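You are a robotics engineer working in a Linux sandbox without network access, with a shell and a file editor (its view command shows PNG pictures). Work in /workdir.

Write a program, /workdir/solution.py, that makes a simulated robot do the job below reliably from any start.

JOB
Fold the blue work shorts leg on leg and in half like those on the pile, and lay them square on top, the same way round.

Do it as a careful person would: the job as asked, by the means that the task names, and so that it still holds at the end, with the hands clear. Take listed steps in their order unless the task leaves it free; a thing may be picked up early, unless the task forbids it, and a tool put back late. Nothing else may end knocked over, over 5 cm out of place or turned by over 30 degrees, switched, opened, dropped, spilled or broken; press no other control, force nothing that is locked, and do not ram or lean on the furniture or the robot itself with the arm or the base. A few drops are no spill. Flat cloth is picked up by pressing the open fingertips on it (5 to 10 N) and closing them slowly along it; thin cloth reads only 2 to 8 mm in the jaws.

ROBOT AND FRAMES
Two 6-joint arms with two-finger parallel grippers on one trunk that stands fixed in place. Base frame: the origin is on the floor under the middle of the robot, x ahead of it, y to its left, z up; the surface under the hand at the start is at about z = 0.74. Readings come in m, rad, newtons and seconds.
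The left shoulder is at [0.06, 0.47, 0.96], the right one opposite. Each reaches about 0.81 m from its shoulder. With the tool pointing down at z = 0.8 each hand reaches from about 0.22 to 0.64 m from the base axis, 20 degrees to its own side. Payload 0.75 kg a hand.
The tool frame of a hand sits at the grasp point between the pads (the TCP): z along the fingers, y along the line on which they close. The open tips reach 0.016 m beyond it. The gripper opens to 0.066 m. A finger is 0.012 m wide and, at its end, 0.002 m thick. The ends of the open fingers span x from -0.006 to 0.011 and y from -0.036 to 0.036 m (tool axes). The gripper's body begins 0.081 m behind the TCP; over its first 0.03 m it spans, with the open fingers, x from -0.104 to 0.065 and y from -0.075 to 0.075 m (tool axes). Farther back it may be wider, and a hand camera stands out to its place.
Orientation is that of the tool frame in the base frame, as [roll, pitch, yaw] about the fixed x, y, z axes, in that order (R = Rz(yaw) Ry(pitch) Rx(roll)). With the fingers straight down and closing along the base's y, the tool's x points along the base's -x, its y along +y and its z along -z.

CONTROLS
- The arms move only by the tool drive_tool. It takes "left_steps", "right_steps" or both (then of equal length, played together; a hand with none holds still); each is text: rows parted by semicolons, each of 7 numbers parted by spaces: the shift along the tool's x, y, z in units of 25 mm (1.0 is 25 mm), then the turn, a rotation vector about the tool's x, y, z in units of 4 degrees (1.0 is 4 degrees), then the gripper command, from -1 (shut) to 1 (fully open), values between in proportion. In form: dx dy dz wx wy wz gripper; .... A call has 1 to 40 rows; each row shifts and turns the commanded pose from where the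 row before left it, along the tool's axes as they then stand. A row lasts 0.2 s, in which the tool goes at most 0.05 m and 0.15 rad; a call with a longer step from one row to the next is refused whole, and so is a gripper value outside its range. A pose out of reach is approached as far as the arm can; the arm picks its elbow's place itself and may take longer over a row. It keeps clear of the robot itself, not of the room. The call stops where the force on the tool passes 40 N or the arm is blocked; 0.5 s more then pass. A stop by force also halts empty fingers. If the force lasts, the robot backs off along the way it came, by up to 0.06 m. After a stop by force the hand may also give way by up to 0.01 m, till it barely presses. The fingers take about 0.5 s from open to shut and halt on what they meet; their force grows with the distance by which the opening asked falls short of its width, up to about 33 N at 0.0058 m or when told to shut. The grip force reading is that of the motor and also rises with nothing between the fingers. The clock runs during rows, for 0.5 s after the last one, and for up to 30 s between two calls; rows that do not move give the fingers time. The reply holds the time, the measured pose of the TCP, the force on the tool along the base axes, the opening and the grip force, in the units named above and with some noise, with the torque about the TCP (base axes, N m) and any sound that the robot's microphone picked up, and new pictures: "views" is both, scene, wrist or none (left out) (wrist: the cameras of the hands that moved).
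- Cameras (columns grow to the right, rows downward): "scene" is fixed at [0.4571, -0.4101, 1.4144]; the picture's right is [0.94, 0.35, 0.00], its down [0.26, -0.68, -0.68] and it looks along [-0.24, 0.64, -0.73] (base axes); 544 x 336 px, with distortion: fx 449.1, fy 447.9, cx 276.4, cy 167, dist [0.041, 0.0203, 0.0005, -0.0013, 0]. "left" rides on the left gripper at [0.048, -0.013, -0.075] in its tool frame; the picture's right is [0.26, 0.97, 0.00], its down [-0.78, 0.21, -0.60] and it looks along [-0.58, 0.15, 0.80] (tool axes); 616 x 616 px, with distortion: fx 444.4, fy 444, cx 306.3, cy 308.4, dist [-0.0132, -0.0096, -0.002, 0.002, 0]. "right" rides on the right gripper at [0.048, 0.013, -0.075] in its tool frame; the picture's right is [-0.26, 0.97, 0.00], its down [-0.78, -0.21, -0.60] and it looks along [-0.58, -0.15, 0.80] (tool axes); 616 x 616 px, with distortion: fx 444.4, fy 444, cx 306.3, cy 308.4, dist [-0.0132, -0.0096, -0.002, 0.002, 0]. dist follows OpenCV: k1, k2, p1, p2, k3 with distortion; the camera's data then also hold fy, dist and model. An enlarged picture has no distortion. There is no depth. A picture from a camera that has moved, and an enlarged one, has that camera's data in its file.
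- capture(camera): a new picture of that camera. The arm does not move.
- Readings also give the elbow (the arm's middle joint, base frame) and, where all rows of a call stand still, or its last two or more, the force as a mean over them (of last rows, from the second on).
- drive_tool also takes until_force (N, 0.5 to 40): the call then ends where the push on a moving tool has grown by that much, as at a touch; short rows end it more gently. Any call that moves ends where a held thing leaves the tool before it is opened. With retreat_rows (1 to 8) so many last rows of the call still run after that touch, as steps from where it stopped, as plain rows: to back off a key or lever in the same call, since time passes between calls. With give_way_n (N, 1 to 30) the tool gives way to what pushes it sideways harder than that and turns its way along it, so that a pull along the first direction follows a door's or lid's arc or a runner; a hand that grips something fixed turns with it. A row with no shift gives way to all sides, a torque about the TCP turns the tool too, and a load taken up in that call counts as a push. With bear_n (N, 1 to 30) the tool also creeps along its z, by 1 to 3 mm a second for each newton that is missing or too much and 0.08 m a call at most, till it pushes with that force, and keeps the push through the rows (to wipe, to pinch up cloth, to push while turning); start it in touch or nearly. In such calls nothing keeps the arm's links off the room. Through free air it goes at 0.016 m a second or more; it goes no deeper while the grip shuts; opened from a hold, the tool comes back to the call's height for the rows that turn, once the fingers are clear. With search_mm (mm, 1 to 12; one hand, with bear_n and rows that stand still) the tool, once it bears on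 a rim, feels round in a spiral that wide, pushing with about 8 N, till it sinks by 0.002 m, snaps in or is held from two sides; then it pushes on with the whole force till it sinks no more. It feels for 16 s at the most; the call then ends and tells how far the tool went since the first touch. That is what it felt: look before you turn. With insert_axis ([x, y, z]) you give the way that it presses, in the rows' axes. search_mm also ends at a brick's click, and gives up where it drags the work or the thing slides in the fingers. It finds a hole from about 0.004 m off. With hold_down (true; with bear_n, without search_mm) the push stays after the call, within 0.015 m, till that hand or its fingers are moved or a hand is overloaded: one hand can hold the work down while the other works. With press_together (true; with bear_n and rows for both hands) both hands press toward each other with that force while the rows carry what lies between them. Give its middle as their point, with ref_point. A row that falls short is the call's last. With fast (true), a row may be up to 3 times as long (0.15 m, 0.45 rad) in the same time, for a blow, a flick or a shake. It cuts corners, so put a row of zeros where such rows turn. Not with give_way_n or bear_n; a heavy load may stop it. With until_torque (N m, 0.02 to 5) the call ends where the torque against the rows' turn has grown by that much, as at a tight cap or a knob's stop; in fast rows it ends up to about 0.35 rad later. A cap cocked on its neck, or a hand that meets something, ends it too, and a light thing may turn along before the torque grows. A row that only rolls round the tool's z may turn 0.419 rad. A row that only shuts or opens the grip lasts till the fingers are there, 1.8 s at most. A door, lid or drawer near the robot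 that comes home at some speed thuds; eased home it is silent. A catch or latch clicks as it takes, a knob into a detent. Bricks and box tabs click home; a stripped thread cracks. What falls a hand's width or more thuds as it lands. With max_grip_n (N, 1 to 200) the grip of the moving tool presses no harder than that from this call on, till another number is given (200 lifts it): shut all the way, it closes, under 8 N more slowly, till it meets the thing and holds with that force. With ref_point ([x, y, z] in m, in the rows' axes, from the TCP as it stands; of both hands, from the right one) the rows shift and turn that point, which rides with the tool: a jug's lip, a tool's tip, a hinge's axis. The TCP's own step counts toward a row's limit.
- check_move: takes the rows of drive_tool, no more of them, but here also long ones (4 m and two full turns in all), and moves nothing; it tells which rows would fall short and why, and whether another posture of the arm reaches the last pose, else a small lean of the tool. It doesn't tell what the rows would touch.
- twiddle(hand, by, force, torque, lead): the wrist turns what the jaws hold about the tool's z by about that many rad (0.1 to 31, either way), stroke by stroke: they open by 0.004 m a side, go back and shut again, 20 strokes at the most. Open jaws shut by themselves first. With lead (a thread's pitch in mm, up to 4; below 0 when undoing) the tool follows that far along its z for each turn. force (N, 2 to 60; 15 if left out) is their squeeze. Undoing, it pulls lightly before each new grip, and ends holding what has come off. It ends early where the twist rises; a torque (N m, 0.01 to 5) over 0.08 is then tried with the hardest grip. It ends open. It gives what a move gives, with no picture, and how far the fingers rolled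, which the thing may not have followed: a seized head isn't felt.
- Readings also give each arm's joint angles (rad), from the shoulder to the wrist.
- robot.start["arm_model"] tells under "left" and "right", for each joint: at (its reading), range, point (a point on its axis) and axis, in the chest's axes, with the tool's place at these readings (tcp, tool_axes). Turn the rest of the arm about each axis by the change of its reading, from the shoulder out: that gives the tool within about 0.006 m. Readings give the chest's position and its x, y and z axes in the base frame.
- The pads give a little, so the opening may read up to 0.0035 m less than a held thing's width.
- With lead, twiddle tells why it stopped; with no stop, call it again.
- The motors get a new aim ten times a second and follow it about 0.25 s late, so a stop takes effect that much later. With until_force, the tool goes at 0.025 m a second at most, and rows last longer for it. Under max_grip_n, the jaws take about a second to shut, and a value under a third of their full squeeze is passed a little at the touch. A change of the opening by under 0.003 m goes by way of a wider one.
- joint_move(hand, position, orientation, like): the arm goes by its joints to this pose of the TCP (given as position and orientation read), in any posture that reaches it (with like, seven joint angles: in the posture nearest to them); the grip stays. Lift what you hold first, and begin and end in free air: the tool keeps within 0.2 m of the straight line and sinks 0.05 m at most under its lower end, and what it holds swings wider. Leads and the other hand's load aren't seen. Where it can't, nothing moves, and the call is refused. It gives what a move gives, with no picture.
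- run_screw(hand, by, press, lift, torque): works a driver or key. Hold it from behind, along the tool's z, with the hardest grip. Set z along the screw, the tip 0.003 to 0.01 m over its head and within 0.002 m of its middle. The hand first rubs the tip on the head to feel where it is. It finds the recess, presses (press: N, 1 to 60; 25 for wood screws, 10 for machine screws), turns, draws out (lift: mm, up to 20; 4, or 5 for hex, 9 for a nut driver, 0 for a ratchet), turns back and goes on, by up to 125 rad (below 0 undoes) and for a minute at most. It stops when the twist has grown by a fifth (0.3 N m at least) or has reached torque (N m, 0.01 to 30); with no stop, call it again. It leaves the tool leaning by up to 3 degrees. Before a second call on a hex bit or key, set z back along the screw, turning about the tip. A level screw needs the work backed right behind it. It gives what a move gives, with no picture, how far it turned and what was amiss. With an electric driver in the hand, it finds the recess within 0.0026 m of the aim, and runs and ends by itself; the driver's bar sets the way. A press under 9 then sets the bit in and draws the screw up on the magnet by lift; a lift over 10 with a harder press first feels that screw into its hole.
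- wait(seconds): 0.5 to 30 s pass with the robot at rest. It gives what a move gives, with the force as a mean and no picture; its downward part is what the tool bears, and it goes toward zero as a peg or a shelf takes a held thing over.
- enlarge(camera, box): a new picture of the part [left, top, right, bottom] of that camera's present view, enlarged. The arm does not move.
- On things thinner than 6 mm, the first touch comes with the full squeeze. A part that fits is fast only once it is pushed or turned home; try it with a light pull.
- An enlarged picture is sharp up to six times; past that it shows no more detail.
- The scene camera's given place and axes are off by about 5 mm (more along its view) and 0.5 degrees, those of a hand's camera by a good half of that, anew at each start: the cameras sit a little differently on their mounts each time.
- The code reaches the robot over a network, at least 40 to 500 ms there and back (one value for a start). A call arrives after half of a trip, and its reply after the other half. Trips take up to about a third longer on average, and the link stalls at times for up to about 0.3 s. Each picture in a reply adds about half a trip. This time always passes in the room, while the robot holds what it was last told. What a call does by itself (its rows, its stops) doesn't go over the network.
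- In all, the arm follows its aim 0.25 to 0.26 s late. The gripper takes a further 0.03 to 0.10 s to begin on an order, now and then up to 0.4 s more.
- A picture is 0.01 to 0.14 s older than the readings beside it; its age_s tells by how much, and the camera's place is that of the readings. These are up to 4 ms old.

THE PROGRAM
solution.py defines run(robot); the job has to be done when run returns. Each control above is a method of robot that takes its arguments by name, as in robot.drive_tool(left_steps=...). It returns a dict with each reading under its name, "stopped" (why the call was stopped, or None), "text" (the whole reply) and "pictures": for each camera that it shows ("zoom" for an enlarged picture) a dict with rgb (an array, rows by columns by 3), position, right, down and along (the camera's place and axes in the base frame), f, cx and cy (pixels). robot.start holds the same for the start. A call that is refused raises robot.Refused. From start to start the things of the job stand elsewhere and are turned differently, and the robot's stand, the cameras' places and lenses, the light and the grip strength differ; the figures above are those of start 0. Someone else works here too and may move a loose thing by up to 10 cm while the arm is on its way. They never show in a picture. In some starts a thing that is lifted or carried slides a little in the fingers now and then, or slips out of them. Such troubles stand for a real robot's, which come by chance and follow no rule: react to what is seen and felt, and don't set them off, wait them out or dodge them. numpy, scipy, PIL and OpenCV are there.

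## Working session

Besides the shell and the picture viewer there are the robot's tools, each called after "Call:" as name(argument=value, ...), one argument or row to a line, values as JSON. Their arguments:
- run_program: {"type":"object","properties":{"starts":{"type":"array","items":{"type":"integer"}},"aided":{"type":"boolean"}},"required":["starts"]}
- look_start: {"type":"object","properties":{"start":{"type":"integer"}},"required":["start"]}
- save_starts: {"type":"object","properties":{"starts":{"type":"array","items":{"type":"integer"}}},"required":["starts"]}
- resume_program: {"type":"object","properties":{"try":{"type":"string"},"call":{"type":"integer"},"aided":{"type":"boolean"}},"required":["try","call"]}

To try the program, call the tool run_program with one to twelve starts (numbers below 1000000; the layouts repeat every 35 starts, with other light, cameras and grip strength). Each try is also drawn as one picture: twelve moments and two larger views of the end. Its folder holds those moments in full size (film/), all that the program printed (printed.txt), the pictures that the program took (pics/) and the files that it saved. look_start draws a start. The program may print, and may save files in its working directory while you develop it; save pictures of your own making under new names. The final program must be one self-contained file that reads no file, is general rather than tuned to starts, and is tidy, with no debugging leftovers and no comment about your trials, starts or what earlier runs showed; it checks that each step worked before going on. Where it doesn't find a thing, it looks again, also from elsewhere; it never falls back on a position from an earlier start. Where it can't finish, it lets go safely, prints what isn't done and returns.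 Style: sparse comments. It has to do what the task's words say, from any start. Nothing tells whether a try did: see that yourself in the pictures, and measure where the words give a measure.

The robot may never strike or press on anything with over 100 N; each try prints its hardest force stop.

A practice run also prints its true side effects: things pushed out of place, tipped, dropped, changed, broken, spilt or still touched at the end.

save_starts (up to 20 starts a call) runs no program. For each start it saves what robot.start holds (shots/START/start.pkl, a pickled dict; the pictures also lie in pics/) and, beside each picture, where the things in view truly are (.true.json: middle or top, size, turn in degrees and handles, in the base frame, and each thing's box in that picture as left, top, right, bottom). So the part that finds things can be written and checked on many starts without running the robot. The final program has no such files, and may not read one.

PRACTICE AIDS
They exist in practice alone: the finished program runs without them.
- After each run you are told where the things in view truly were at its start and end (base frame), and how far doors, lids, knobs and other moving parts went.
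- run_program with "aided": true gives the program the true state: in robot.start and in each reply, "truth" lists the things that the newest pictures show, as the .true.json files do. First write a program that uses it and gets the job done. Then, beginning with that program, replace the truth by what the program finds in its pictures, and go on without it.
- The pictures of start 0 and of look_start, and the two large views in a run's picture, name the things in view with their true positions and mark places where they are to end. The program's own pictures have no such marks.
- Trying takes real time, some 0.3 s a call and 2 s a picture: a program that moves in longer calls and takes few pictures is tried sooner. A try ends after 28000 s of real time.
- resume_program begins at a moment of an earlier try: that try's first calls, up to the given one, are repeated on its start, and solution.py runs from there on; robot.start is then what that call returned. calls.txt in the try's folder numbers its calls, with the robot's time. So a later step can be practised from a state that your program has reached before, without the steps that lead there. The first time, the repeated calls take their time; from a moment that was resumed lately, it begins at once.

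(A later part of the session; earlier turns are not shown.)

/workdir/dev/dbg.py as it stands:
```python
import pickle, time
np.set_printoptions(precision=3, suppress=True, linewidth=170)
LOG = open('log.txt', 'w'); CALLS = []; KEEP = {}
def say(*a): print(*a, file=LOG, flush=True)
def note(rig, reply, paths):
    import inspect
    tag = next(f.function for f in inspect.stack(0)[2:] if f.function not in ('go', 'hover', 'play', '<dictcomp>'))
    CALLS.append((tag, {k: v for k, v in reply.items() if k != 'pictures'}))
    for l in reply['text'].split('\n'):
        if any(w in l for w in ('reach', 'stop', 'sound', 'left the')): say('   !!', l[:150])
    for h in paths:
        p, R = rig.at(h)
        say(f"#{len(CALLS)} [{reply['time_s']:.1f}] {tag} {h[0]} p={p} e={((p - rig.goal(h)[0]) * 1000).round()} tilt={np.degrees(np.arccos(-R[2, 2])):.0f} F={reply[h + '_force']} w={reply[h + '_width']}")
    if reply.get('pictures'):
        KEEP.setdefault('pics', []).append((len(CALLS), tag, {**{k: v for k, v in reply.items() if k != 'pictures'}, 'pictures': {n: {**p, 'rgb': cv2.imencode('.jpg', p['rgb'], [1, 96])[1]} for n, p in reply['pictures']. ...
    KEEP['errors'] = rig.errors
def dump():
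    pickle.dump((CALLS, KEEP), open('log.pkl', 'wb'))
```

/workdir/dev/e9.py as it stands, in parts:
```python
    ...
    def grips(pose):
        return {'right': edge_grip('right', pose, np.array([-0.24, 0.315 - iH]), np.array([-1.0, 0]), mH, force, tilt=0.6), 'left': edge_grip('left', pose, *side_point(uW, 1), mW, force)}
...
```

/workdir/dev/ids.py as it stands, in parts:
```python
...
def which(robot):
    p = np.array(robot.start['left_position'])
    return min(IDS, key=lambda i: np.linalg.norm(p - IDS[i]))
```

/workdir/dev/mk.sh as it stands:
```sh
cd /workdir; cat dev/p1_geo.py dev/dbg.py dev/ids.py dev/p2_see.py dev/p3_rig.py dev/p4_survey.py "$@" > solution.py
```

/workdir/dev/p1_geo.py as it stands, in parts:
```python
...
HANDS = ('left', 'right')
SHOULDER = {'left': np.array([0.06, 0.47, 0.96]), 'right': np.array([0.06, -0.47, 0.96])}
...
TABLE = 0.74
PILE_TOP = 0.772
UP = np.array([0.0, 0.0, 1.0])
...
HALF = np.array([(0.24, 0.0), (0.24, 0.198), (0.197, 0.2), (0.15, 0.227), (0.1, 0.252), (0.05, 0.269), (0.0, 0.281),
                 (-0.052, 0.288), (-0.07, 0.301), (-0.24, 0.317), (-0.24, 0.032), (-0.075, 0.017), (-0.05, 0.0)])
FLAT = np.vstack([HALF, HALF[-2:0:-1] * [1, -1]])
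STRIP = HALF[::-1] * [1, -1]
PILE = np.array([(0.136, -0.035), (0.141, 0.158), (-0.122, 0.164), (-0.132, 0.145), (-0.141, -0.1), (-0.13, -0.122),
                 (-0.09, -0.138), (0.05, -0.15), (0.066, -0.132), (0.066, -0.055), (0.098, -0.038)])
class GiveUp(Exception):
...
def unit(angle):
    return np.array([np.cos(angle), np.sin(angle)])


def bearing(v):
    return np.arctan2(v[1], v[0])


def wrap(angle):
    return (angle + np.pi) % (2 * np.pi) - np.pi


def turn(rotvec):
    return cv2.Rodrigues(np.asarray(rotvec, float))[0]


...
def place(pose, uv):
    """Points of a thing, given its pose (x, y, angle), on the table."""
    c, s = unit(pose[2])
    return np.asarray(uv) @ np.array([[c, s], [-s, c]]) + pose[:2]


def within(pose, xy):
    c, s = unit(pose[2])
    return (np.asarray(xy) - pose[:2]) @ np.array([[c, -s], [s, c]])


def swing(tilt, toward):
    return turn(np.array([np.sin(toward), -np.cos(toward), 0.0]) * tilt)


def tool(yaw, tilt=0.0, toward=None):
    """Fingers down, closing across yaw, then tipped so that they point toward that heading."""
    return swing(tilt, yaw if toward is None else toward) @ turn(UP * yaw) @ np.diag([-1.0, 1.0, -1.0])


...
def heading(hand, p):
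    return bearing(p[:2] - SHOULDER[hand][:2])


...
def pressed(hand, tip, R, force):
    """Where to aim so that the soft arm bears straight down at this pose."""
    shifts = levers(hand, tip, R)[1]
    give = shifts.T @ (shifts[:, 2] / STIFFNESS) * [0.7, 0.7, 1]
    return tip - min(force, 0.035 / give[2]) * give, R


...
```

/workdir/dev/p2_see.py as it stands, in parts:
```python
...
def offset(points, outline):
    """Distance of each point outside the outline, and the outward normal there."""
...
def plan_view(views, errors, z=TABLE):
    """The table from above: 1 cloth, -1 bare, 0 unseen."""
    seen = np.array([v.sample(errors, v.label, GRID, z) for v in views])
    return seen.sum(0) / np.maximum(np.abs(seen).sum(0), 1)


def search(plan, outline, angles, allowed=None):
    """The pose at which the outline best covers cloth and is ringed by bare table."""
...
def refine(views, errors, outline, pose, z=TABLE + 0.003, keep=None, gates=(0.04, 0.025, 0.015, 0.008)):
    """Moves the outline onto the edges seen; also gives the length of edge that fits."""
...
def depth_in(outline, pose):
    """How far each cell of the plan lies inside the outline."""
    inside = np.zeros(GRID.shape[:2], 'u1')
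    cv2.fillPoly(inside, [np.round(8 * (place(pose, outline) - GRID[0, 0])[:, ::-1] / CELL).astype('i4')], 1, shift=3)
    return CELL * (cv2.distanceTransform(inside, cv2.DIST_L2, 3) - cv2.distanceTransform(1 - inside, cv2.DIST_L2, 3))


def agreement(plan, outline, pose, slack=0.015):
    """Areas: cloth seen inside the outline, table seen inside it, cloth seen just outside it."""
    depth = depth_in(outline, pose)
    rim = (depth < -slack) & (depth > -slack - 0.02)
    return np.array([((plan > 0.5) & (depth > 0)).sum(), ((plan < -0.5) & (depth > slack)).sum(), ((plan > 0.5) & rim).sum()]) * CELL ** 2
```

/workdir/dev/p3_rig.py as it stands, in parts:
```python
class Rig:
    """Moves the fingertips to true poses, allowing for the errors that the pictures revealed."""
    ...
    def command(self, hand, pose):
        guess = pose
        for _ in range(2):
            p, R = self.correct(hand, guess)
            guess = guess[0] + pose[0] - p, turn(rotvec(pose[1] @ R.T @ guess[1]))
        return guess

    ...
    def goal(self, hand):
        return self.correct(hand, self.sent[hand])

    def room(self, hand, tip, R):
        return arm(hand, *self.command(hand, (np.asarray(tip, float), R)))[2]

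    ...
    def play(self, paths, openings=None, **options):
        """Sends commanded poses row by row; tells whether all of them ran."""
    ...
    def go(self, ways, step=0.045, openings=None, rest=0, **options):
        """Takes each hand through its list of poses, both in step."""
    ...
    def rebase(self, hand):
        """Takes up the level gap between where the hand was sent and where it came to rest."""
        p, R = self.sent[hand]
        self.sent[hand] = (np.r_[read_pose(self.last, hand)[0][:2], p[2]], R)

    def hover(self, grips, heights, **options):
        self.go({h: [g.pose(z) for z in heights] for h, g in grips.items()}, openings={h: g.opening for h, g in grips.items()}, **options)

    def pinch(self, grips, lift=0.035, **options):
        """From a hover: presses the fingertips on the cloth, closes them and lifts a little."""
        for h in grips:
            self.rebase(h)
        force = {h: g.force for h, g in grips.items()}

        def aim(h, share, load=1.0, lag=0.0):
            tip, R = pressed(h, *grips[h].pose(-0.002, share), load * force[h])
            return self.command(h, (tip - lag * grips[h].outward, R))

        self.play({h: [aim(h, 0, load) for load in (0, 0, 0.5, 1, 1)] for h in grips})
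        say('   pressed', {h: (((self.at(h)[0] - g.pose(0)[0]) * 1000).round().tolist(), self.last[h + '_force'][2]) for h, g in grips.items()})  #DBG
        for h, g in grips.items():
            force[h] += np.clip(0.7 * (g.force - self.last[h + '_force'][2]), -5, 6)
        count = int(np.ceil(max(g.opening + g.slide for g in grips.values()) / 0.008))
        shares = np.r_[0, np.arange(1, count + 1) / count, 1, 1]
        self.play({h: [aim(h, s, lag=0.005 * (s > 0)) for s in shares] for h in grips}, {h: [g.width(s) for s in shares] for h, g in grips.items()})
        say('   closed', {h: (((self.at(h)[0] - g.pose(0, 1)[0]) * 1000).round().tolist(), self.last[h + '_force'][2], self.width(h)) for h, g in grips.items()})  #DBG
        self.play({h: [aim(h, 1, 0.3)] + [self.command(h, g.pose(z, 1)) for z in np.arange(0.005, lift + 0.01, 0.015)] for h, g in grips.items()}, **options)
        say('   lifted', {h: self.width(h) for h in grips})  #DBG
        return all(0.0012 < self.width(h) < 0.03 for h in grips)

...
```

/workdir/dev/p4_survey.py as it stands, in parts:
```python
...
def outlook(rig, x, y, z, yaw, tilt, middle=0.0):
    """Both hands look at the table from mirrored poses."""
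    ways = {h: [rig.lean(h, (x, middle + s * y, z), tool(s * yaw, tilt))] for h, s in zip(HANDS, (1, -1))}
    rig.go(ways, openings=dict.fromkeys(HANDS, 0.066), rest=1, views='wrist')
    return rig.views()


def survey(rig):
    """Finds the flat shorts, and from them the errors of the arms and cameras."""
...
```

```bash
cd /workdir; cp dev/p3_rig.py dev/p3_rig_old.py; python3 - <<'E'
s=open('/workdir/dev/p3_rig.py').read()
i=s.index("    def pinch(self")
s=s[:i]+'''    def bearing_on(self, grip, share, force):
        tip, R = pressed(grip.hand, *grip.pose(-0.002, share), force)
        return self.command(grip.hand, (tip - 0.005 * (share > 0) * (2 * grip.sweep - 1) * grip.outward, R))

    def pinch(self, grips, lift=0.035, **options):
        """From a hover: presses the fingertips on the cloth, closes them and lifts a little."""
        for h in grips:
            self.rebase(h)
        force = {h: g.force for h, g in grips.items()}
        for _ in range(3):
            begun = {h: np.clip(1 - self.width(h) / g.opening, 0, 1) * (self.width(h) < g.opening - 0.004) for h, g in grips.items()}
            if self.play({h: [self.bearing_on(g, begun[h], load * force[h]) for load in (0, 0, 0.5, 1, 1)] for h, g in grips.items()},
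                         {h: [g.width(begun[h])] * 5 for h, g in grips.items()}):
                say('   pressed', {h: (((self.at(h)[0] - g.pose(0)[0]) * 1000).round().tolist(), self.last[h + '_force'][2]) for h, g in grips.items()})  #DBG
                for h, g in grips.items():
                    force[h] += np.clip(0.7 * (g.force - self.last[h + '_force'][2]), -5, min(5, 24 - g.force))
                count = int(np.ceil(max(map(self.width, grips)) / 0.008))
                shares = {h: np.r_[np.linspace(begun[h], 1, count + 1), 1, 1] for h in grips}
                if self.play({h: [self.bearing_on(g, s, force[h]) for s in shares[h]] for h, g in grips.items()},
                             {h: [g.width(s) for s in shares[h]] for h, g in grips.items()}):
                    break
            force = {h: 0.75 * f for h, f in force.items()}
        say('   closed', {h: (((self.at(h)[0] - g.pose(0, 1)[0]) * 1000).round().tolist(), self.last[h + '_force'][2], self.width(h)) for h, g in grips.items()})  #DBG
        self.opening.update(dict.fromkeys(grips, 0.0))
        self.play({h: [self.bearing_on(g, 1, 0.3 * force[h])] + [self.command(h, g.pose(z, 1)) for z in np.arange(0.005, lift + 0.01, 0.015)]
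                   for h, g in grips.items()}, **options)
        say('   lifted', {h: self.width(h) for h in grips})  #DBG
        return all(0.0012 < self.width(h) < 0.03 for h in grips)

    def spread(self, grips):
        """The reverse of a pinch: the opening fingertips smooth the pleat out."""
        shares = np.r_[1, 1, np.linspace(1, 0, 9), 0]
        self.play({h: [self.bearing_on(g, s, g.force) for s in shares] + [self.command(h, g.pose(z)) for z in (0.01, 0.03, 0.06)]
                   for h, g in grips.items()}, {h: [g.width(s) for s in (*shares, 0, 0, 0)] for h, g in grips.items()})

    def release(self, hands, opening=0.03, rise=0.07, back=(0, 0, 0), **options):
        self.play({h: [self.sent[h]] * 2 for h in hands}, {h: [opening] * 2 for h in hands})
        self.go({h: [(self.goal(h)[0] + back, self.goal(h)[1]), (self.goal(h)[0] + back + UP * rise, self.goal(h)[1])] for h in hands}, step=0.03, **options)


class Grip:
    """A pinch at the point uv of the cloth; the finger on the side of normal covers the share sweep of the opening."""

    def __init__(self, rig, hand, frame, uv, normal, opening, force, sweep=1.0, level=TABLE, tilt=0.0, near=None, roll=0.0, grow=0.0):
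        self.hand, self.opening, self.force, self.sweep, self.roll, self.grow = hand, opening, force, sweep, roll, grow
        self.uv = np.asarray(uv, float)
        self.tip = np.r_[place(frame, uv), level]
        outward = frame[2] + bearing(normal)
        near = heading(hand, self.tip) if near is None else near
        self.yaw = near + wrap(2 * (outward + np.pi / 2 - near)) / 2
        self.outward = np.r_[unit(outward), 0.0]
        best = (-np.inf, None)
        for lean in sorted(np.arange(-0.6, 0.87, 0.03), key=lambda t: abs(t - tilt)):
            self.upright = tool(self.yaw, lean)
            ends = [pressed(hand, *self.pose(0), force + 5), self.pose(0.05, 1)]
            best = max(best, (min(0.07, *(rig.room(hand, *end) for end in ends)), self.upright), key=lambda b: b[0])
        self.room, self.upright = best
        self.R = self.pose(0, 1)[1]
        say('GRIP', hand, self.tip, round(self.room, 3), 'yaw', round(np.degrees(self.yaw)), 'tilt', round(np.degrees(np.arccos(-self.upright[2, 2]))), 'force', force)  #DBG

    def width(self, share):
        return (1 - share) * self.opening

    def pose(self, height, share=0.0):
        width = self.width(share)
        Q = swing(self.roll + self.grow * share, bearing(-self.outward))
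        R = Q @ self.upright
        lowest = R[:, 0] * (0.0025 - 0.0085 * np.clip(4 * R[2, 0], -1, 1))
        return self.tip + self.outward * self.sweep * width - Q @ self.outward * width / 2 - lowest + UP * height, R

'''
open('/workdir/dev/p3_rig.py','w').write(s)
E
cat > dev/e12.py <<'E'
D = np.radians
STARTS = [31, 20, 11, 26, 24, 12, 21, 17, 7, 19, 10, 3]
SEAM = -0.015
CREASE = -0.02
FOLDED = np.array([(0.24, SEAM), (-0.05, SEAM), (-0.075, -0.017), (-0.24, -0.032), *STRIP[3:12]])
BUNDLE = np.array([(CREASE, SEAM), (CREASE, -0.286), (0.03, -0.301), (0.2, -0.317), (0.2, -0.2), (0.24, -0.198), (0.24, SEAM)])
CENTRE = np.array([0.11, -0.145])
TRAIL = 0.22
W = lambda *pts: {h: [p[h] for p in pts] for h in HANDS}
def half_width(u): return np.interp(u, HALF[9:0:-1, 0], HALF[9:0:-1, 1])
def side_point(u, sign, bite):
    slope = (half_width(u + 0.02) - half_width(u - 0.02)) / 0.04
    n = np.array([-slope, sign]) / np.hypot(slope, 1); return np.array([u, sign * half_width(u)]) - bite * n, n
def sight(rig, hand, spot, height=0.4, yaw=None):
    """The pose from which the hand's camera sees this spot clear of its fingers."""
    out = heading(hand, spot); r = np.linalg.norm(spot - SHOULDER[hand][:2])
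    for back in np.arange(min(0.06, r - 0.25), 0.6, 0.02):
        R = tool(out, np.arctan2(back, height) - 0.3)
        tip = np.r_[spot - back * unit(out), TABLE + height] + R @ [-0.048, 0, 0.091]
        if rig.room(hand, tip, R) > 0.07: break
    return tip, R
def find_pile(rig, guess, outline, pose):
    views = []
    for k in range(4):
        rig.go({'right': [sight(rig, 'right', guess + [(-0.05, 0), (-0.05, 0), (0.0, -0.12), (0.0, 0.1)][k], 0.47)]}, openings={'right': 0.066}, rest=1, views='wrist')
        views += rig.views()
        plan = plan_view(views, rig.errors, PILE_TOP - 0.012) * (depth_in(outline, pose) < -0.02)
        pile, length = refine(views, rig.errors, PILE, search(plan, PILE, np.arange(-0.8, 0.81, 0.1)), z=PILE_TOP - 0.012)
        covered, bare, _ = agreement(plan, PILE, pile)
        T = [t for t in rig.last.get('truth') or [] if 'folded' in t['name']]
        say('PILE', pile, length, covered, bare, [(t['centre'], t['yaw'] + 90) for t in T][:1])
        if bare < 0.002 and covered > 0.03:
            if length > 0.7: return pile
            guess = pile[:2]
    raise GiveUp('the pile was not found')
def shift(rig, pose, end, V):
    way = within([0, 0, pose[2]], end[:2] - pose[:2])
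    u = np.clip(0.1 * way[0] / max(-way[1], 0.01), -0.15, 0.13)
    g = {'right': Grip(rig, 'right', pose, *side_point(u, -1, 0.04), 0.054, 10), 'left': Grip(rig, 'left', pose, *side_point(V['ul'], 1, 0.024), 0.038, 10)}
    rig.hover(g, (0.12, 0.025))
    for attempt in range(2):
        if rig.pinch(g, 0.02): break
        rig.hover(g, (0.025,))
    else: raise GiveUp('no grip')
    at = lambda t, z: {h: rig.lean(h, np.r_[place(pose + (end - pose) * t, g[h].uv), z if h == 'right' else 0.76], g[h].R) for h in HANDS}
    rig.go(W(at(0.1, 0.82), at(1.0, 0.82), at(1.0, 0.79)), step=0.025)
    rig.release(['right'])
    rig.go({'right': [rig.lean('right', (0.31, -0.06, 1.0), tool(1.4, -0.1))]}, openings={'right': 0.066}, rest=1, views='wrist')
    pose, n = refine(rig.views(), rig.errors, FLAT, end, keep=lambda uv: (uv[:, 1] > 0) & (uv[:, 0] < 0)); say('AFTER SHIFT', pose, n, place(pose, (-0.24, 0.317)))
    return pose, g['left']
def fold(rig, pose, held, V):
    end, a, extra = np.array(V['back'][0]), *V['back'][1:]
    g = {'right': Grip(rig, 'right', pose, (-0.21, 0.298), unit(np.pi + 0.12), 0.044, 9)}
    for attempt in range(2):
        rig.hover(g, (0.1, 0.025)[attempt:])
        if rig.pinch(g, 0.02): break
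        rig.hover(g, (0.025,))
    else: raise GiveUp('no grip')
    g['left'] = held
    span = np.linalg.norm(g['left'].uv - g['right'].uv) + V['stretch']
    def at(frame, shape, tilt=None):
        P = {}
        for h in HANDS:
            v, z = shape(g[h].uv[1]); P[h] = np.r_[place(frame, [g[h].uv[0], v]), TABLE + 0.012 + z]
        l, r = P['left'], P['right']
        for _ in range(8):
            gap = (span / np.linalg.norm(l - r) - 1) * (l - r) * [0.5, 0.5, 0]
            l += gap; r -= gap
            r[0] = max(r[0], 0.205); d = r - SHOULDER['right']; r[1] = min(r[1], -0.47 + np.sqrt(0.76 ** 2 - d[0] ** 2 - d[2] ** 2))
            while np.linalg.norm((l - SHOULDER['left'])[:2]) > 0.738: l[:2] += 0.002 * unit(frame[2] + np.pi / 2)
        return {'left': rig.lean('left', l, turn(UP * (frame[2] - pose[2])) @ held.R),
                'right': rig.lean('right', r, g['right'].R if tilt is None else tool(np.pi / 2 + frame[2], tilt))}
    hang = lambda a, e=0.0: lambda s: (a * np.arcsinh((s + e) / a) - e, np.hypot(a, s + e) - a)
    arc = lambda q: lambda s: (-q * s, s * np.interp(q, (0, 0.12, 0.2, 0.45, 0.72, 0.88, 1), (0.96, 0.84, 0.78, 0.58, 0.36, 0.19, 0.02)))
    rig.go(W(at(pose, hang(0.6)), at(pose, hang(0.15)), at(0.6 * pose + 0.4 * end, hang(a, extra)), at(end, hang(a, extra))), step=0.025, views='both')
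    frame = end + [-0.01, -0.02, 0.17]
    rig.go(W(at(frame, hang(0.05, extra / 3)), at(frame, arc(0)), at(frame, arc(0.12)), at(frame, arc(0.2))), step=0.03, views='both')
    views = [v for v in rig.views() if v.name == 'left']; lying = lambda uv: uv[:, 1] < -0.06
    frame, n = refine(views, rig.errors, STRIP, frame, keep=lying, gates=(0.05, 0.03, 0.015, 0.008)); say('TOP', frame, n, {h: rig.width(h) for h in HANDS})
    rig.go(W(at(frame, arc(0.45), 0.1), at(frame, arc(0.72), -0.35)), step=0.03, views='both')
    views += [v for v in rig.views() if v.name in HANDS]
    frame, n = refine(views, rig.errors, STRIP, frame, keep=lying, gates=(0.05, 0.03, 0.015, 0.008)); say('LATE', frame, n)
    rig.go(W(at(frame, arc(0.88), 0.1), at(frame, arc(1.0), 0.4)), step=0.025, views='both')
    say('PLACED', {h: (within(frame, rig.at(h)[0][:2]), g[h].uv, rig.width(h)) for h in HANDS}, np.linalg.norm(rig.at('left')[0] - rig.at('right')[0]) - span + V['stretch'])
    rig.release(HANDS)
    views = outlook(rig, 0.36, 0.2, 1.08, -0.7, -0.25, 0.02) + outlook(rig, 0.5, 0.15, 1.02, 0.0, -0.35, 0.05)
    strip, n = refine(views, rig.errors, FOLDED, frame); fit = agreement(plan_view(views, rig.errors), FOLDED, strip); say('STRIP', strip, n, fit * 1e4)
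    KEEP['strip'] = strip
    if fit[2] > 0.004: raise GiveUp('bad strip')
    return strip
def side_edge(views, errors, pose, u, expected):
    """Where the right-hand edge lies at u."""
    found = []
    for view in views:
        points, normals, _ = view.edge(errors, TABLE + 0.005)
        uv, out = within(pose, points), within([0, 0, pose[2]], normals)
        found += list(uv[(np.abs(uv[:, 0] - u) < 0.035) & (np.abs(uv[:, 1] - expected) < 0.06) & (out[:, 1] < -0.6), 1])
    say('EDGE', len(found), expected, np.round(np.percentile(found, [10, 50, 90]), 3) if found else None)
    return np.median(found) if len(found) > 4 else expected
def lay_site(target, ends, tow, gap):
    """Where to lay the bundle: beside the pile, in reach, and facing the way it will be drawn."""
    best = (np.inf, None); lead = bearing(tow - CENTRE)
    axle = tow - TRAIL * unit(lead); pile = place(target, PILE + [0.101, -0.173])
    for angle in np.arange(-0.5, 0.51, 0.05):
        for aside in np.arange(-0.4, 0.41, 0.05):
            for far in np.arange(0.3, 0.7, 0.015):
                a = place(target, axle) - far * unit(target[2] + lead + angle + aside)
                site = np.r_[a - place([0, 0, target[2] + angle], axle), target[2] + angle]
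                reach = [np.linalg.norm(place(site, ends['left'] + [du, 0]) - SHOULDER['left'][:2]) for du in (0, 0.275)]
                cost = abs(angle) + 1.5 * abs(aside) + far + 30 * (max(0, reach[0] - 0.68) + max(0, reach[1] - 0.735) + max(0, 0.27 - min(place(site, p)[0] for p in ends.values())))
                if cost < best[0] and offset(place(site, BUNDLE[1:4]), pile)[0].min() > gap and within(site, pile)[:, 1].max() < -0.3: best = (cost, site)
    return best[1]
def halve(rig, strip, target, V):
    rig.pictured
    g = {h: Grip(rig, h, strip, (CREASE, v), (1.0, 0), 0.066, V['force'], 0.5, tilt=0.3) for h, v in zip(HANDS, (SEAM - 0.025, -0.258))}
    site = lay_site(target, {h: g[h].uv + [0.02, 0] for h in HANDS}, np.array([0.125, -0.28]), 0.02 if V['tow'] == 'Y' else 0.06); say('LAY AT', site, within(target, site[:2]), 'target', target)
    rig.hover(g, (0.12, 0.035), views='wrist'); rig.pinch(g, 0.065, views='both')
    def at(frame, u, z): return {h: rig.lean(h, np.r_[place(frame, g[h].uv + [u, 0.003 * s]), TABLE + z], turn(UP * (frame[2] - strip[2])) @ g[h].R) for h, s in zip(HANDS, (1, -1))}
    rig.go(W(at(strip, 0, 0.28)), step=0.025, views='both')
    rig.go(W(at(site, 0.275, 0.28), at(site, 0.275, 0.265)), step=0.025, rest=2, views='both')
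    rig.go(W(at(site, 0.21, 0.195), at(site, 0.13, 0.125)), step=0.02, views='both')
    rig.go(W(at(site, 0.04, 0.05), at(site, 0.02, 0.024)), step=0.02, views='both')
    rig.release(HANDS, 0.03)
    mid = place(site, (0.11, -0.16))
    views = outlook(rig, mid[0] - 0.08, 0.19, 1.06, -0.9, -0.2, mid[1] + 0.03) + outlook(rig, mid[0], 0.14, 1.04, 0.0, -0.35, mid[1] + 0.05)
    pose, n = refine(views, rig.errors, BUNDLE, site, z=TABLE + 0.012, keep=lambda uv: uv[:, 1] > -0.2); say('BUNDLE', pose, n, within(site, pose[:2]), agreement(plan_view(views, rig.errors), BUNDLE, pose) * 1e4)
    KEEP['bundle'] = pose
    return pose, views
def towed(pose, uv, path):
    """The angle into which the bundle trails as its point uv is drawn along the path."""
    axle = place(pose, uv + TRAIL * unit(bearing(CENTRE - uv)))
    for p in path: axle = p + TRAIL * unit(bearing(axle - p))
    return wrap(bearing(axle - p) - bearing(CENTRE - uv))
def tow_path(pose, uv, target):
    a, b = place(pose, uv), place(target, uv); t = np.linspace(0, 1, 41)[:, None]
    limit = min(0.09, 0.25 * np.linalg.norm(b - a))
    paths = [a + (b - a) * t + bow * np.sin(np.pi * t ** 1.3) * unit(target[2]) for bow in np.linspace(-limit, limit, 37)]
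    return min(paths, key=lambda path: abs(towed(pose, uv, path) - target[2]))
def stack(rig, pose, views, pile, V):
    edge = side_edge(views, rig.errors, pose, 0.125, -0.31)
    rig.go({'left': [sight(rig, 'left', place(pose, (0.08, 0.03)))]})
    pile = find_pile(rig, pile[:2], BUNDLE, pose); target = np.r_[place(pile, (-0.101, 0.173)), pile[2]]; KEEP['target'] = target
    if V['tow'] == 'Y': g = Grip(rig, 'right', pose, (0.125, edge + 0.026), (1.0, 0), 0.066, V['force'], 0.5, near=pose[2] + np.pi / 2)
    else: g = Grip(rig, 'right', pose, (0.125, edge + 0.044), (0, -1.0), 0.06, 10, roll=D(8), grow=D(25))
    rig.hover({'right': g}, (0.13, 0.035), views='wrist'); rig.pinch({'right': g}, 0.02)
    at = lambda p, z, angle: rig.lean('right', np.r_[p, z], turn(UP * (angle - pose[2])) @ g.R)
    rig.go({'right': [at(place(pose, g.uv + [0, 0.03]), 0.8, pose[2])]}, step=0.02, views='wrist')
    now, uv = pose, g.uv; last = place(target, g.uv)
    for left in (0.2, 0.09, 0.0):
        path = tow_path(now, uv, target); rest = np.linalg.norm(path - path[-1], axis=1)
        way = path[rest >= left][1:]; way = way[::-4][::-1]; angle = towed(now, uv, path[rest >= left])
        ahead = np.r_[way[-1] - place([0, 0, angle], uv), angle]
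        say('TOW', way[0], way[-1], 'bow', np.round(np.abs(within([*path[0], bearing(path[-1] - path[0])], path)[:, 1]).max(), 3), 'expect', ahead, 'final', towed(now, uv, path) - target[2])
        rig.go({'right': [at(p, 0.822, angle) for p in way], 'left': [sight(rig, 'left', place(ahead, (0.1, 0.0)))]}, step=0.025, rest=1, views='both')
        if left:
            off_pile = lambda q: (q[:, 1] > -0.14) & (offset(place(ahead, q), place(pile, PILE))[0] > 0.02)
            seen, n = refine([v for v in rig.views() if v.name == 'left'], rig.errors, BUNDLE, ahead, z=TABLE + 0.014, keep=off_pile)
            held = rig.at('right')[0][:2]
            say('SEEN', seen, n, 'uv', within(seen, held), rig.width('right'))
            if n > 0.25: now, uv = seen, within(seen, held)
            else: now = ahead
            uv = np.array([np.clip(uv[0], g.uv[0] - 0.03, g.uv[0] + 0.03), np.clip(uv[1], g.uv[1] - 0.03, g.uv[1] + 0.01)])
            now = np.r_[held - place([0, 0, now[2]], uv), now[2]]
    if V['tow'] == 'Y':
        end = Grip(rig, 'right', target, uv + [0, -0.008], (1.0, 0), 0.066, 6, 0.5, level=PILE_TOP - 0.004, near=target[2] + np.pi / 2)
        rig.go({'right': [end.pose(0.015, 1)]}, step=0.02); rig.spread({'right': end})
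    else:
        rig.go({'right': [at(place(target, uv + [0, -0.01]), 0.79, target[2])]}, step=0.02)
        rig.release(['right'], back=0.035 * g.outward)
    rig.go({'left': [rig.lean('left', (0.35, 0.2, 1.05), tool(-0.7))]})
    for d in ((-0.07, 0.0), (0.03, 0.1), (0.03, -0.1)): final_look(rig, pile[:2] + d)
def final_look(rig, spot):
    rig.go({'right': [sight(rig, 'right', spot, 0.47)]}, openings={'right': 0.066}, rest=1, views='wrist')
def run(robot):
    rig = Rig(robot); t0 = time.time(); i = STARTS.index(which(robot))
    V = dict(stretch=(0.002, 0.01, 0.018)[i % 3], ul=(0.13, 0.165)[i // 3 % 2], back=(((0.44, 0.175, 0.12), 0.09, 0.11), ((0.43, 0.21, 0.15), 0.085, 0.15))[i // 6],
             force=(11, 15, 19, 23)[i % 4], tow='Y' if i not in (0, 4, 5, 9) else 'S'); say(V)
    try:
        pose = survey(rig)
        pile = find_pile(rig, np.array([0.41, -0.52]), FLAT, pose)
        pose, held = shift(rig, pose, np.array([0.525, min(-0.125, pose[1] - 0.01), 0.03]), V)
        strip = fold(rig, pose, held, V)
        bundle, views = halve(rig, strip, np.r_[place(pile, (-0.101, 0.173)), pile[2]], V)
        stack(rig, bundle, views, pile, V)
    except GiveUp as e: print('QUIT', e)
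    finally: print('real', round(time.time() - t0), 'sim', rig.last['time_s']); dump()
E
cat > dev/fakehooks.py <<'E'
_shift, _fold, _say = S.shift, S.fold, S.say
PP = (S.place(S.KEEP['pile'], S.PILE), 0.76); r.polys.append(PP)
def shift(rig, pose, goal, *a):
    r.polys = [(S.place(goal, S.FLAT), 0.743), PP]; return _shift(rig, pose, goal, *a)
def fold(rig, pose, grip, V):
    r.polys = [(S.place(np.array(V['back'][0]) + [-0.015, -0.025, 0.2], S.FOLDED), 0.743), PP]; return _fold(rig, pose, grip, V)
def say(*a):
    if a[0] == 'LAY AT': r.polys = [(S.place(a[1], S.BUNDLE), 0.752), PP]
    if a[0] == 'TOW': r.polys = [(S.place(a[6], S.BUNDLE), 0.754), PP]
    _say(*a)
S.shift, S.fold, S.say = shift, fold, say
E
sed -i 's/26: (0.49, -0.58, -20), 12: (0.33, -0.45, 18), 21: (0.33, -0[^}]*}/26: (0.384, -0.674, -22), 12: (0.448, -0.525, 2), 21: (0.364, -0.574, 17), 19: (0.426, -0.558, -6), 10: (0.419, -0.563, 12), 3: (0.447, -0.527, -13)}/' dev/fake2.py; grep PILES dev/fake2.py | head -1
sh dev/mk.sh dev/e12.py; for s in 21 26; do echo == $s; python3 dev/fake2.py $s 2>&1 | tail -8; grep -v '^#' /tmp/fk/log.txt | grep -vE 'pressed|closed|lifted'; done
```

```text
    PILES = {31: (0.493, -0.474, -5), 20: (0.353, -0.455, -2), 11: (0.35, -0.556, 3), 24: (0.441, -0.443, -17), 17: (0.427, -0.542, -7), 7: (0.431, -0.457, 2), 26: (0.384, -0.674, -22), 12: (0.448, -0.525, 2), 21: (0.364, -0.574, 17), 19: (0.426, -0.558, -6), 10: (0.419, -0.563, 12), 3: (0.447, -0.527, -13)}
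== 21
real 7 sim 136.20000000000005
{'stretch': 0.002, 'ul': 0.13, 'back': ((0.43, 0.21, 0.15), 0.085, 0.15), 'force': 19, 'tow': 'Y'}
SURVEY [ 0.42  -0.01  -0.001] 0.252575 0.0 0.0 [-0.   0.1  0.   0.  -0.1  0. ] [ 0.   0.1  0.   0.  -0.1  0.1]
PILE [ 0.365 -0.574  0.297] 1.16 0.0717 0.0 []
GRIP right [ 0.497 -0.227  0.74 ] 0.07 yaw 21 tilt 0 force 10
GRIP left [0.539 0.206 0.74 ] 0.07 yaw -27 tilt 0 force 10
AFTER SHIFT [ 0.525 -0.125  0.029] 0.74 [0.275 0.185]
GRIP right [0.306 0.167 0.74 ] 0.07 yaw 99 tilt 36 force 9
TOP [0.415 0.186 0.348] 0.32 {'left': 0.007, 'right': 0.007}
LATE [0.415 0.186 0.348] 0.8
PLACED {'left': (array([ 0.12 , -0.215]), array([0.119, 0.216]), 0.007), 'right': (array([-0.211, -0.298]), array([-0.21 ,  0.298]), 0.007)} 0.0020204808025890957
STRIP [0.415 0.185 0.35 ] 1.82 [1211.75    0.      0.  ]
GRIP left [0.41  0.141 0.74 ] 0.07 yaw -70 tilt 17 force 19
GRIP right [ 0.485 -0.064  0.74 ] 0.07 yaw 110 tilt 17 force 19
LAY AT [ 0.271  0.028 -0.003] [0.188 0.429] target [ 0.217 -0.438  0.297]
BUNDLE [ 0.271  0.028 -0.003] 0.74 [0. 0.] [705.5   0.    0. ]
EDGE 45 -0.31 [-0.318 -0.312 -0.308]
PILE [ 0.365 -0.574  0.295] 1.2 0.072675 0.0 []
GRIP right [ 0.395 -0.259  0.74 ] 0.07 yaw 90 tilt 0 force 19
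TOW [ 0.384 -0.305] [ 0.326 -0.492] bow 0.087 expect [ 0.278 -0.184 -0.257] final -0.12634242969834159
SEEN [ 0.277 -0.183 -0.257] 0.62 uv [ 0.125 -0.287] 0.007
TOW [ 0.327 -0.508] [ 0.343 -0.631] bow 0.051 expect [ 0.251 -0.331 -0.114] final -0.09044442207453068
SEEN [ 0.25  -0.33  -0.116] 0.4 uv [ 0.127 -0.287] 0.007
TOW [ 0.347 -0.636] [ 0.422 -0.676] bow 0.017 expect [ 0.236 -0.423  0.22 ] final -0.07549833508913123
GRIP right [ 0.425 -0.684  0.768] 0.07 yaw 107 tilt 0 force 6
== 26
real 7 sim 137.60000000000002
{'stretch': 0.002, 'ul': 0.165, 'back': ((0.44, 0.175, 0.12), 0.09, 0.11), 'force': 23, 'tow': 'Y'}
SURVEY [ 0.419 -0.11   0.   ] 0.25322500000000003 0.0 0.0 [-0.   0.1 -0.  -0.   0.  -0.1] [ 0.1  0.1  0.  -0.  -0.1  0. ]
PILE [ 0.385 -0.673 -0.383] 1.32 0.074625 0.0 []
GRIP right [ 0.532 -0.311  0.74 ] 0.07 yaw 27 tilt 0 force 10
GRIP left [0.573 0.088 0.74 ] 0.07 yaw -29 tilt 19 force 10
AFTER SHIFT [ 0.524 -0.124  0.031] 0.74 [0.275 0.185]
GRIP right [0.305 0.167 0.74 ] 0.07 yaw 99 tilt 36 force 9
TOP [0.424 0.15  0.321] 0.28 {'left': 0.007, 'right': 0.007}
LATE [0.424 0.151 0.32 ] 0.76
PLACED {'left': (array([ 0.154, -0.197]), array([0.153, 0.197]), 0.007), 'right': (array([-0.211, -0.298]), array([-0.21 ,  0.298]), 0.007)} 0.002014244809814823
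STRIP [0.425 0.15  0.321] 1.82 [1209.5    0.     0. ]
GRIP left [0.418 0.106 0.74 ] 0.07 yaw -72 tilt 17 force 23
GRIP right [ 0.487 -0.101  0.74 ] 0.07 yaw 108 tilt 17 force 23
LAY AT [ 0.383  0.122 -0.183] [-0.198  0.564] target [ 0.356 -0.475 -0.383]
BUNDLE [ 0.383  0.123 -0.183] 0.78 [-0.001  0.   ] [708.75   0.     0.  ]
EDGE 43 -0.31 [-0.318 -0.312 -0.308]
PILE [ 0.384 -0.674 -0.383] 1.2 0.0731 0.0 []
GRIP right [ 0.454 -0.181  0.74 ] 0.07 yaw 80 tilt 0 force 23
TOW [ 0.452 -0.212] [ 0.445 -0.595] bow 0.053 expect [ 0.368 -0.293 -0.161] final 0.0028731182269991495
SEEN [ 0.367 -0.292 -0.161] 0.56 uv [ 0.126 -0.287] 0.007
TOW [ 0.442 -0.605] [ 0.409 -0.705] bow 0.009 expect [ 0.364 -0.395 -0.27 ] final -0.002062306409008674
SEEN [ 0.363 -0.393 -0.268] 0.5 uv [ 0.128 -0.289] 0.007
TOW [ 0.405 -0.714] [ 0.366 -0.791] bow 0.003 expect [ 0.356 -0.476 -0.384] final -0.00047048002188782023
GRIP right [ 0.363 -0.799  0.768] 0.07 yaw 68 tilt 0 force 6
```

```bash
cd /workdir; python3 - <<'E'
s=open('/workdir/dev/e12.py').read()
a=s.index("def lay_site"); b=s.index("def halve")
s=s[:a]+'''TOW_AT = np.arange(0.085, 0.15, 0.015)
def lay_site(target, ends, gap):
    """Where to lay the bundle: beside the pile, in reach, and facing the way it will be drawn."""
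    best = (np.inf, None); pile = place(target, PILE + [0.101, -0.173])
    for u, angle, aside, far in product(TOW_AT, np.arange(-0.5, 0.51, 0.05), (0, -0.15, 0.15), np.arange(0.3, 0.7, 0.015)):
        cost = abs(angle) + 1.5 * abs(aside) + far + 3 * abs(u - 0.125)
        if cost > best[0]: continue
        lead = bearing((u, -0.28) - CENTRE); axle = (u, -0.28) - TRAIL * unit(lead)
        a = place(target, axle) - far * unit(target[2] + lead + angle + aside)
        site = np.r_[a - place([0, 0, target[2] + angle], axle), target[2] + angle]
        reach = [np.linalg.norm(place(site, ends['left'] + [du, 0]) - SHOULDER['left'][:2]) for du in (0, 0.255)]
        cost += 30 * (max(0, reach[0] - 0.68) + max(0, reach[1] - 0.735) + max(0, 0.27 - min(place(site, p)[0] for p in ends.values())))
        if cost < best[0] and offset(place(site, BUNDLE[1:4]), pile)[0].min() > gap and offset(pile, place(site, BUNDLE))[0].min() > gap: best = (cost, site)
    return best[1]
'''+s[b:]
s=s.replace("D = np.radians","from itertools import product\nD = np.radians")
s=s.replace("np.array([0.125, -0.28]), 0.02 if","0.02 if").replace("    rig.pictured\n","")
s=s.replace("""    edge = side_edge(views, rig.errors, pose, 0.125, -0.31)
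""","")
s=s.replace("""    if V['tow'] == 'Y': g = Grip(rig, 'right', pose, (0.125, edge""","""    miss = lambda uv: abs(towed(pose, uv, np.linspace(place(pose, uv), place(target, uv), 41)) - target[2])
    u = min(TOW_AT, key=lambda u: miss(np.array([u, -0.28])) + 3 * abs(u - 0.125)); edge = side_edge(views, rig.errors, pose, u, -0.31); say('U', u)
    if V['tow'] == 'Y': g = Grip(rig, 'right', pose, (u, edge""").replace("(0.125, edge + 0.044)","(u, edge + 0.044)")
open('/workdir/dev/e12.py','w').write(s)
E
sh dev/mk.sh dev/e12.py; for s in 31 20 11 26 24 12 21 17 7 19 10 3; do echo == $s $(python3 dev/fake2.py $s 2>&1 | tail -4 | tr '\n' ' '); grep -E 'LAY|^U|TOW' /tmp/fk/log.txt | head -3| cut -c1-150;  grep GRIP /tmp/fk/log.txt | grep -v ' 0.07 '; done
```

```text
== 31 real 6 sim 129.0
LAY AT [ 0.385  0.082 -0.087] [-0.055  0.371] target [ 0.408 -0.293 -0.087]
U 0.13
TOW [ 0.492 -0.216] [ 0.497 -0.366] bow 0.005 expect [ 0.396 -0.084 -0.108] final 0.00196951456795888
== 20 real 6 sim 131.20000000000005
LAY AT [ 0.294  0.049 -0.034] [0.024 0.329] target [ 0.258 -0.279 -0.034]
U 0.1
TOW [ 0.381 -0.262] [ 0.371 -0.36 ] bow 0.0 expect [ 0.281 -0.073 -0.036] final -0.0006355838836136565
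== 11 real 7 sim 133.20000000000005
LAY AT [ 0.285 -0.046  0.054] [0.063 0.339] target [ 0.24  -0.389  0.054]
U 0.085
TOW [ 0.38  -0.358] [ 0.367 -0.461] bow 0.0 expect [ 0.267 -0.183  0.052] final -0.001777212655985988
== 26 real 8 sim 137.8
LAY AT [ 0.4    0.135 -0.333] [-0.187  0.582] target [ 0.356 -0.475 -0.383]
U 0.14500000000000002
TOW [ 0.441 -0.215] [ 0.422 -0.589] bow 0.019 expect [ 0.371 -0.271 -0.309] final -0.002602666690660116
== 24 real 9 sim 130.6
LAY AT [ 0.411  0.142 -0.296] [-0.098  0.378] target [ 0.395 -0.248 -0.296]
U 0.14500000000000002
TOW [ 0.469 -0.188] [ 0.459 -0.342] bow 0.005 expect [ 0.406 -0.041 -0.321] final -0.0045515150849702035
== 12 real 8 sim 129.00000000000006
LAY AT [0.274 0.013 0.034] [-0.055  0.371] target [ 0.341 -0.356  0.034]
U 0.13
TOW [ 0.416 -0.27 ] [ 0.439 -0.418] bow 0.005 expect [ 0.305 -0.15   0.014] final 0.0013832819295474807
== 21 real 7 sim 134.60000000000002
LAY AT [ 0.276 -0.048  0.047] [0.171 0.356] target [ 0.217 -0.438  0.297]
U 0.085
TOW [ 0.367 -0.367] [ 0.331 -0.486] bow 0.057 expect [ 0.254 -0.198 -0.028] final 0.0002721733948100047
== 17 real 8 sim 133.20000000000005
LAY AT [ 0.338  0.032 -0.122] [-0.057  0.386] target [ 0.348 -0.358 -0.122]
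U 0.13
TOW [ 0.433 -0.298] [ 0.441 -0.455] bow 0.005 expect [ 0.341 -0.155 -0.103] final -0.00326706417640768
== 7 real 8 sim 132.00000000000006
LAY AT [0.301 0.042 0.034] [-0.012  0.33 ] target [ 0.324 -0.288  0.034]
U 0.115
TOW [ 0.427 -0.265] [ 0.434 -0.364] bow 0.0 expect [ 0.31  -0.082  0.034] final 0.0008511319569108611
== 19 real 7 sim 130.4
LAY AT [ 0.327  0.015 -0.105] [-0.057  0.386] target [ 0.343 -0.375 -0.105]
U 0.13
TOW [ 0.428 -0.297] [ 0.431 -0.452] bow 0.005 expect [ 0.336 -0.168 -0.125] final 0.0030280125839027006
== 10 real 7 sim 133.8
LAY AT [ 0.276 -0.085  0.208] [0.06  0.324] target [ 0.285 -0.414  0.208]
U 0.085
TOW [ 0.419 -0.368] [ 0.421 -0.467] bow 0.0 expect [ 0.28  -0.208  0.206] final -0.003769140292462947
== 3 real 7 sim 133.8
LAY AT [ 0.377  0.1   -0.228] [-0.109  0.421] target [ 0.388 -0.335 -0.228]
U 0.14500000000000002
TOW [ 0.453 -0.224] [ 0.464 -0.443] bow 0.005 expect [ 0.381 -0.131 -0.207] final -0.0005374629592042601
```

```bash
cd /workdir; ls; ls dev; wc -l dev/*.py solution.py
```

```text
dev
pics
runs
shots
solution.py
start0
base0.py
base1.py
base2.py
dbg.py
e1.py
e10.py
e11.py
e12.py
e2.py
e3.py
e4.py
e5.py
e6.py
e7.py
e8.py
e9.py
fake.py
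fake2.py
fakehooks.py
ids.py
mk.sh
mont.py
mos.py
p1_geo.py
p2_see.py
p3_rig.py
p3_rig_old.py
p4_survey.py
raw.py
see0.py
st.py
viz.py
    76 dev/base0.py
    63 dev/base1.py
   132 dev/base2.py
    18 dev/dbg.py
    25 dev/e1.py
   127 dev/e10.py
   141 dev/e11.py
   188 dev/e12.py
    27 dev/e2.py
    37 dev/e3.py
    64 dev/e4.py
    38 dev/e5.py
   121 dev/e6.py
    41 dev/e7.py
    70 dev/e8.py
    62 dev/e9.py
    32 dev/fake.py
    45 dev/fake2.py
    11 dev/fakehooks.py
     4 dev/ids.py
    16 dev/mont.py
    38 dev/mos.py
   118 dev/p1_geo.py
   179 dev/p2_see.py
   180 dev/p3_rig.py
   169 dev/p3_rig_old.py
    27 dev/p4_survey.py
    11 dev/raw.py
    32 dev/see0.py
    15 dev/st.py
    29 dev/viz.py
   714 solution.py
  2850 total
```

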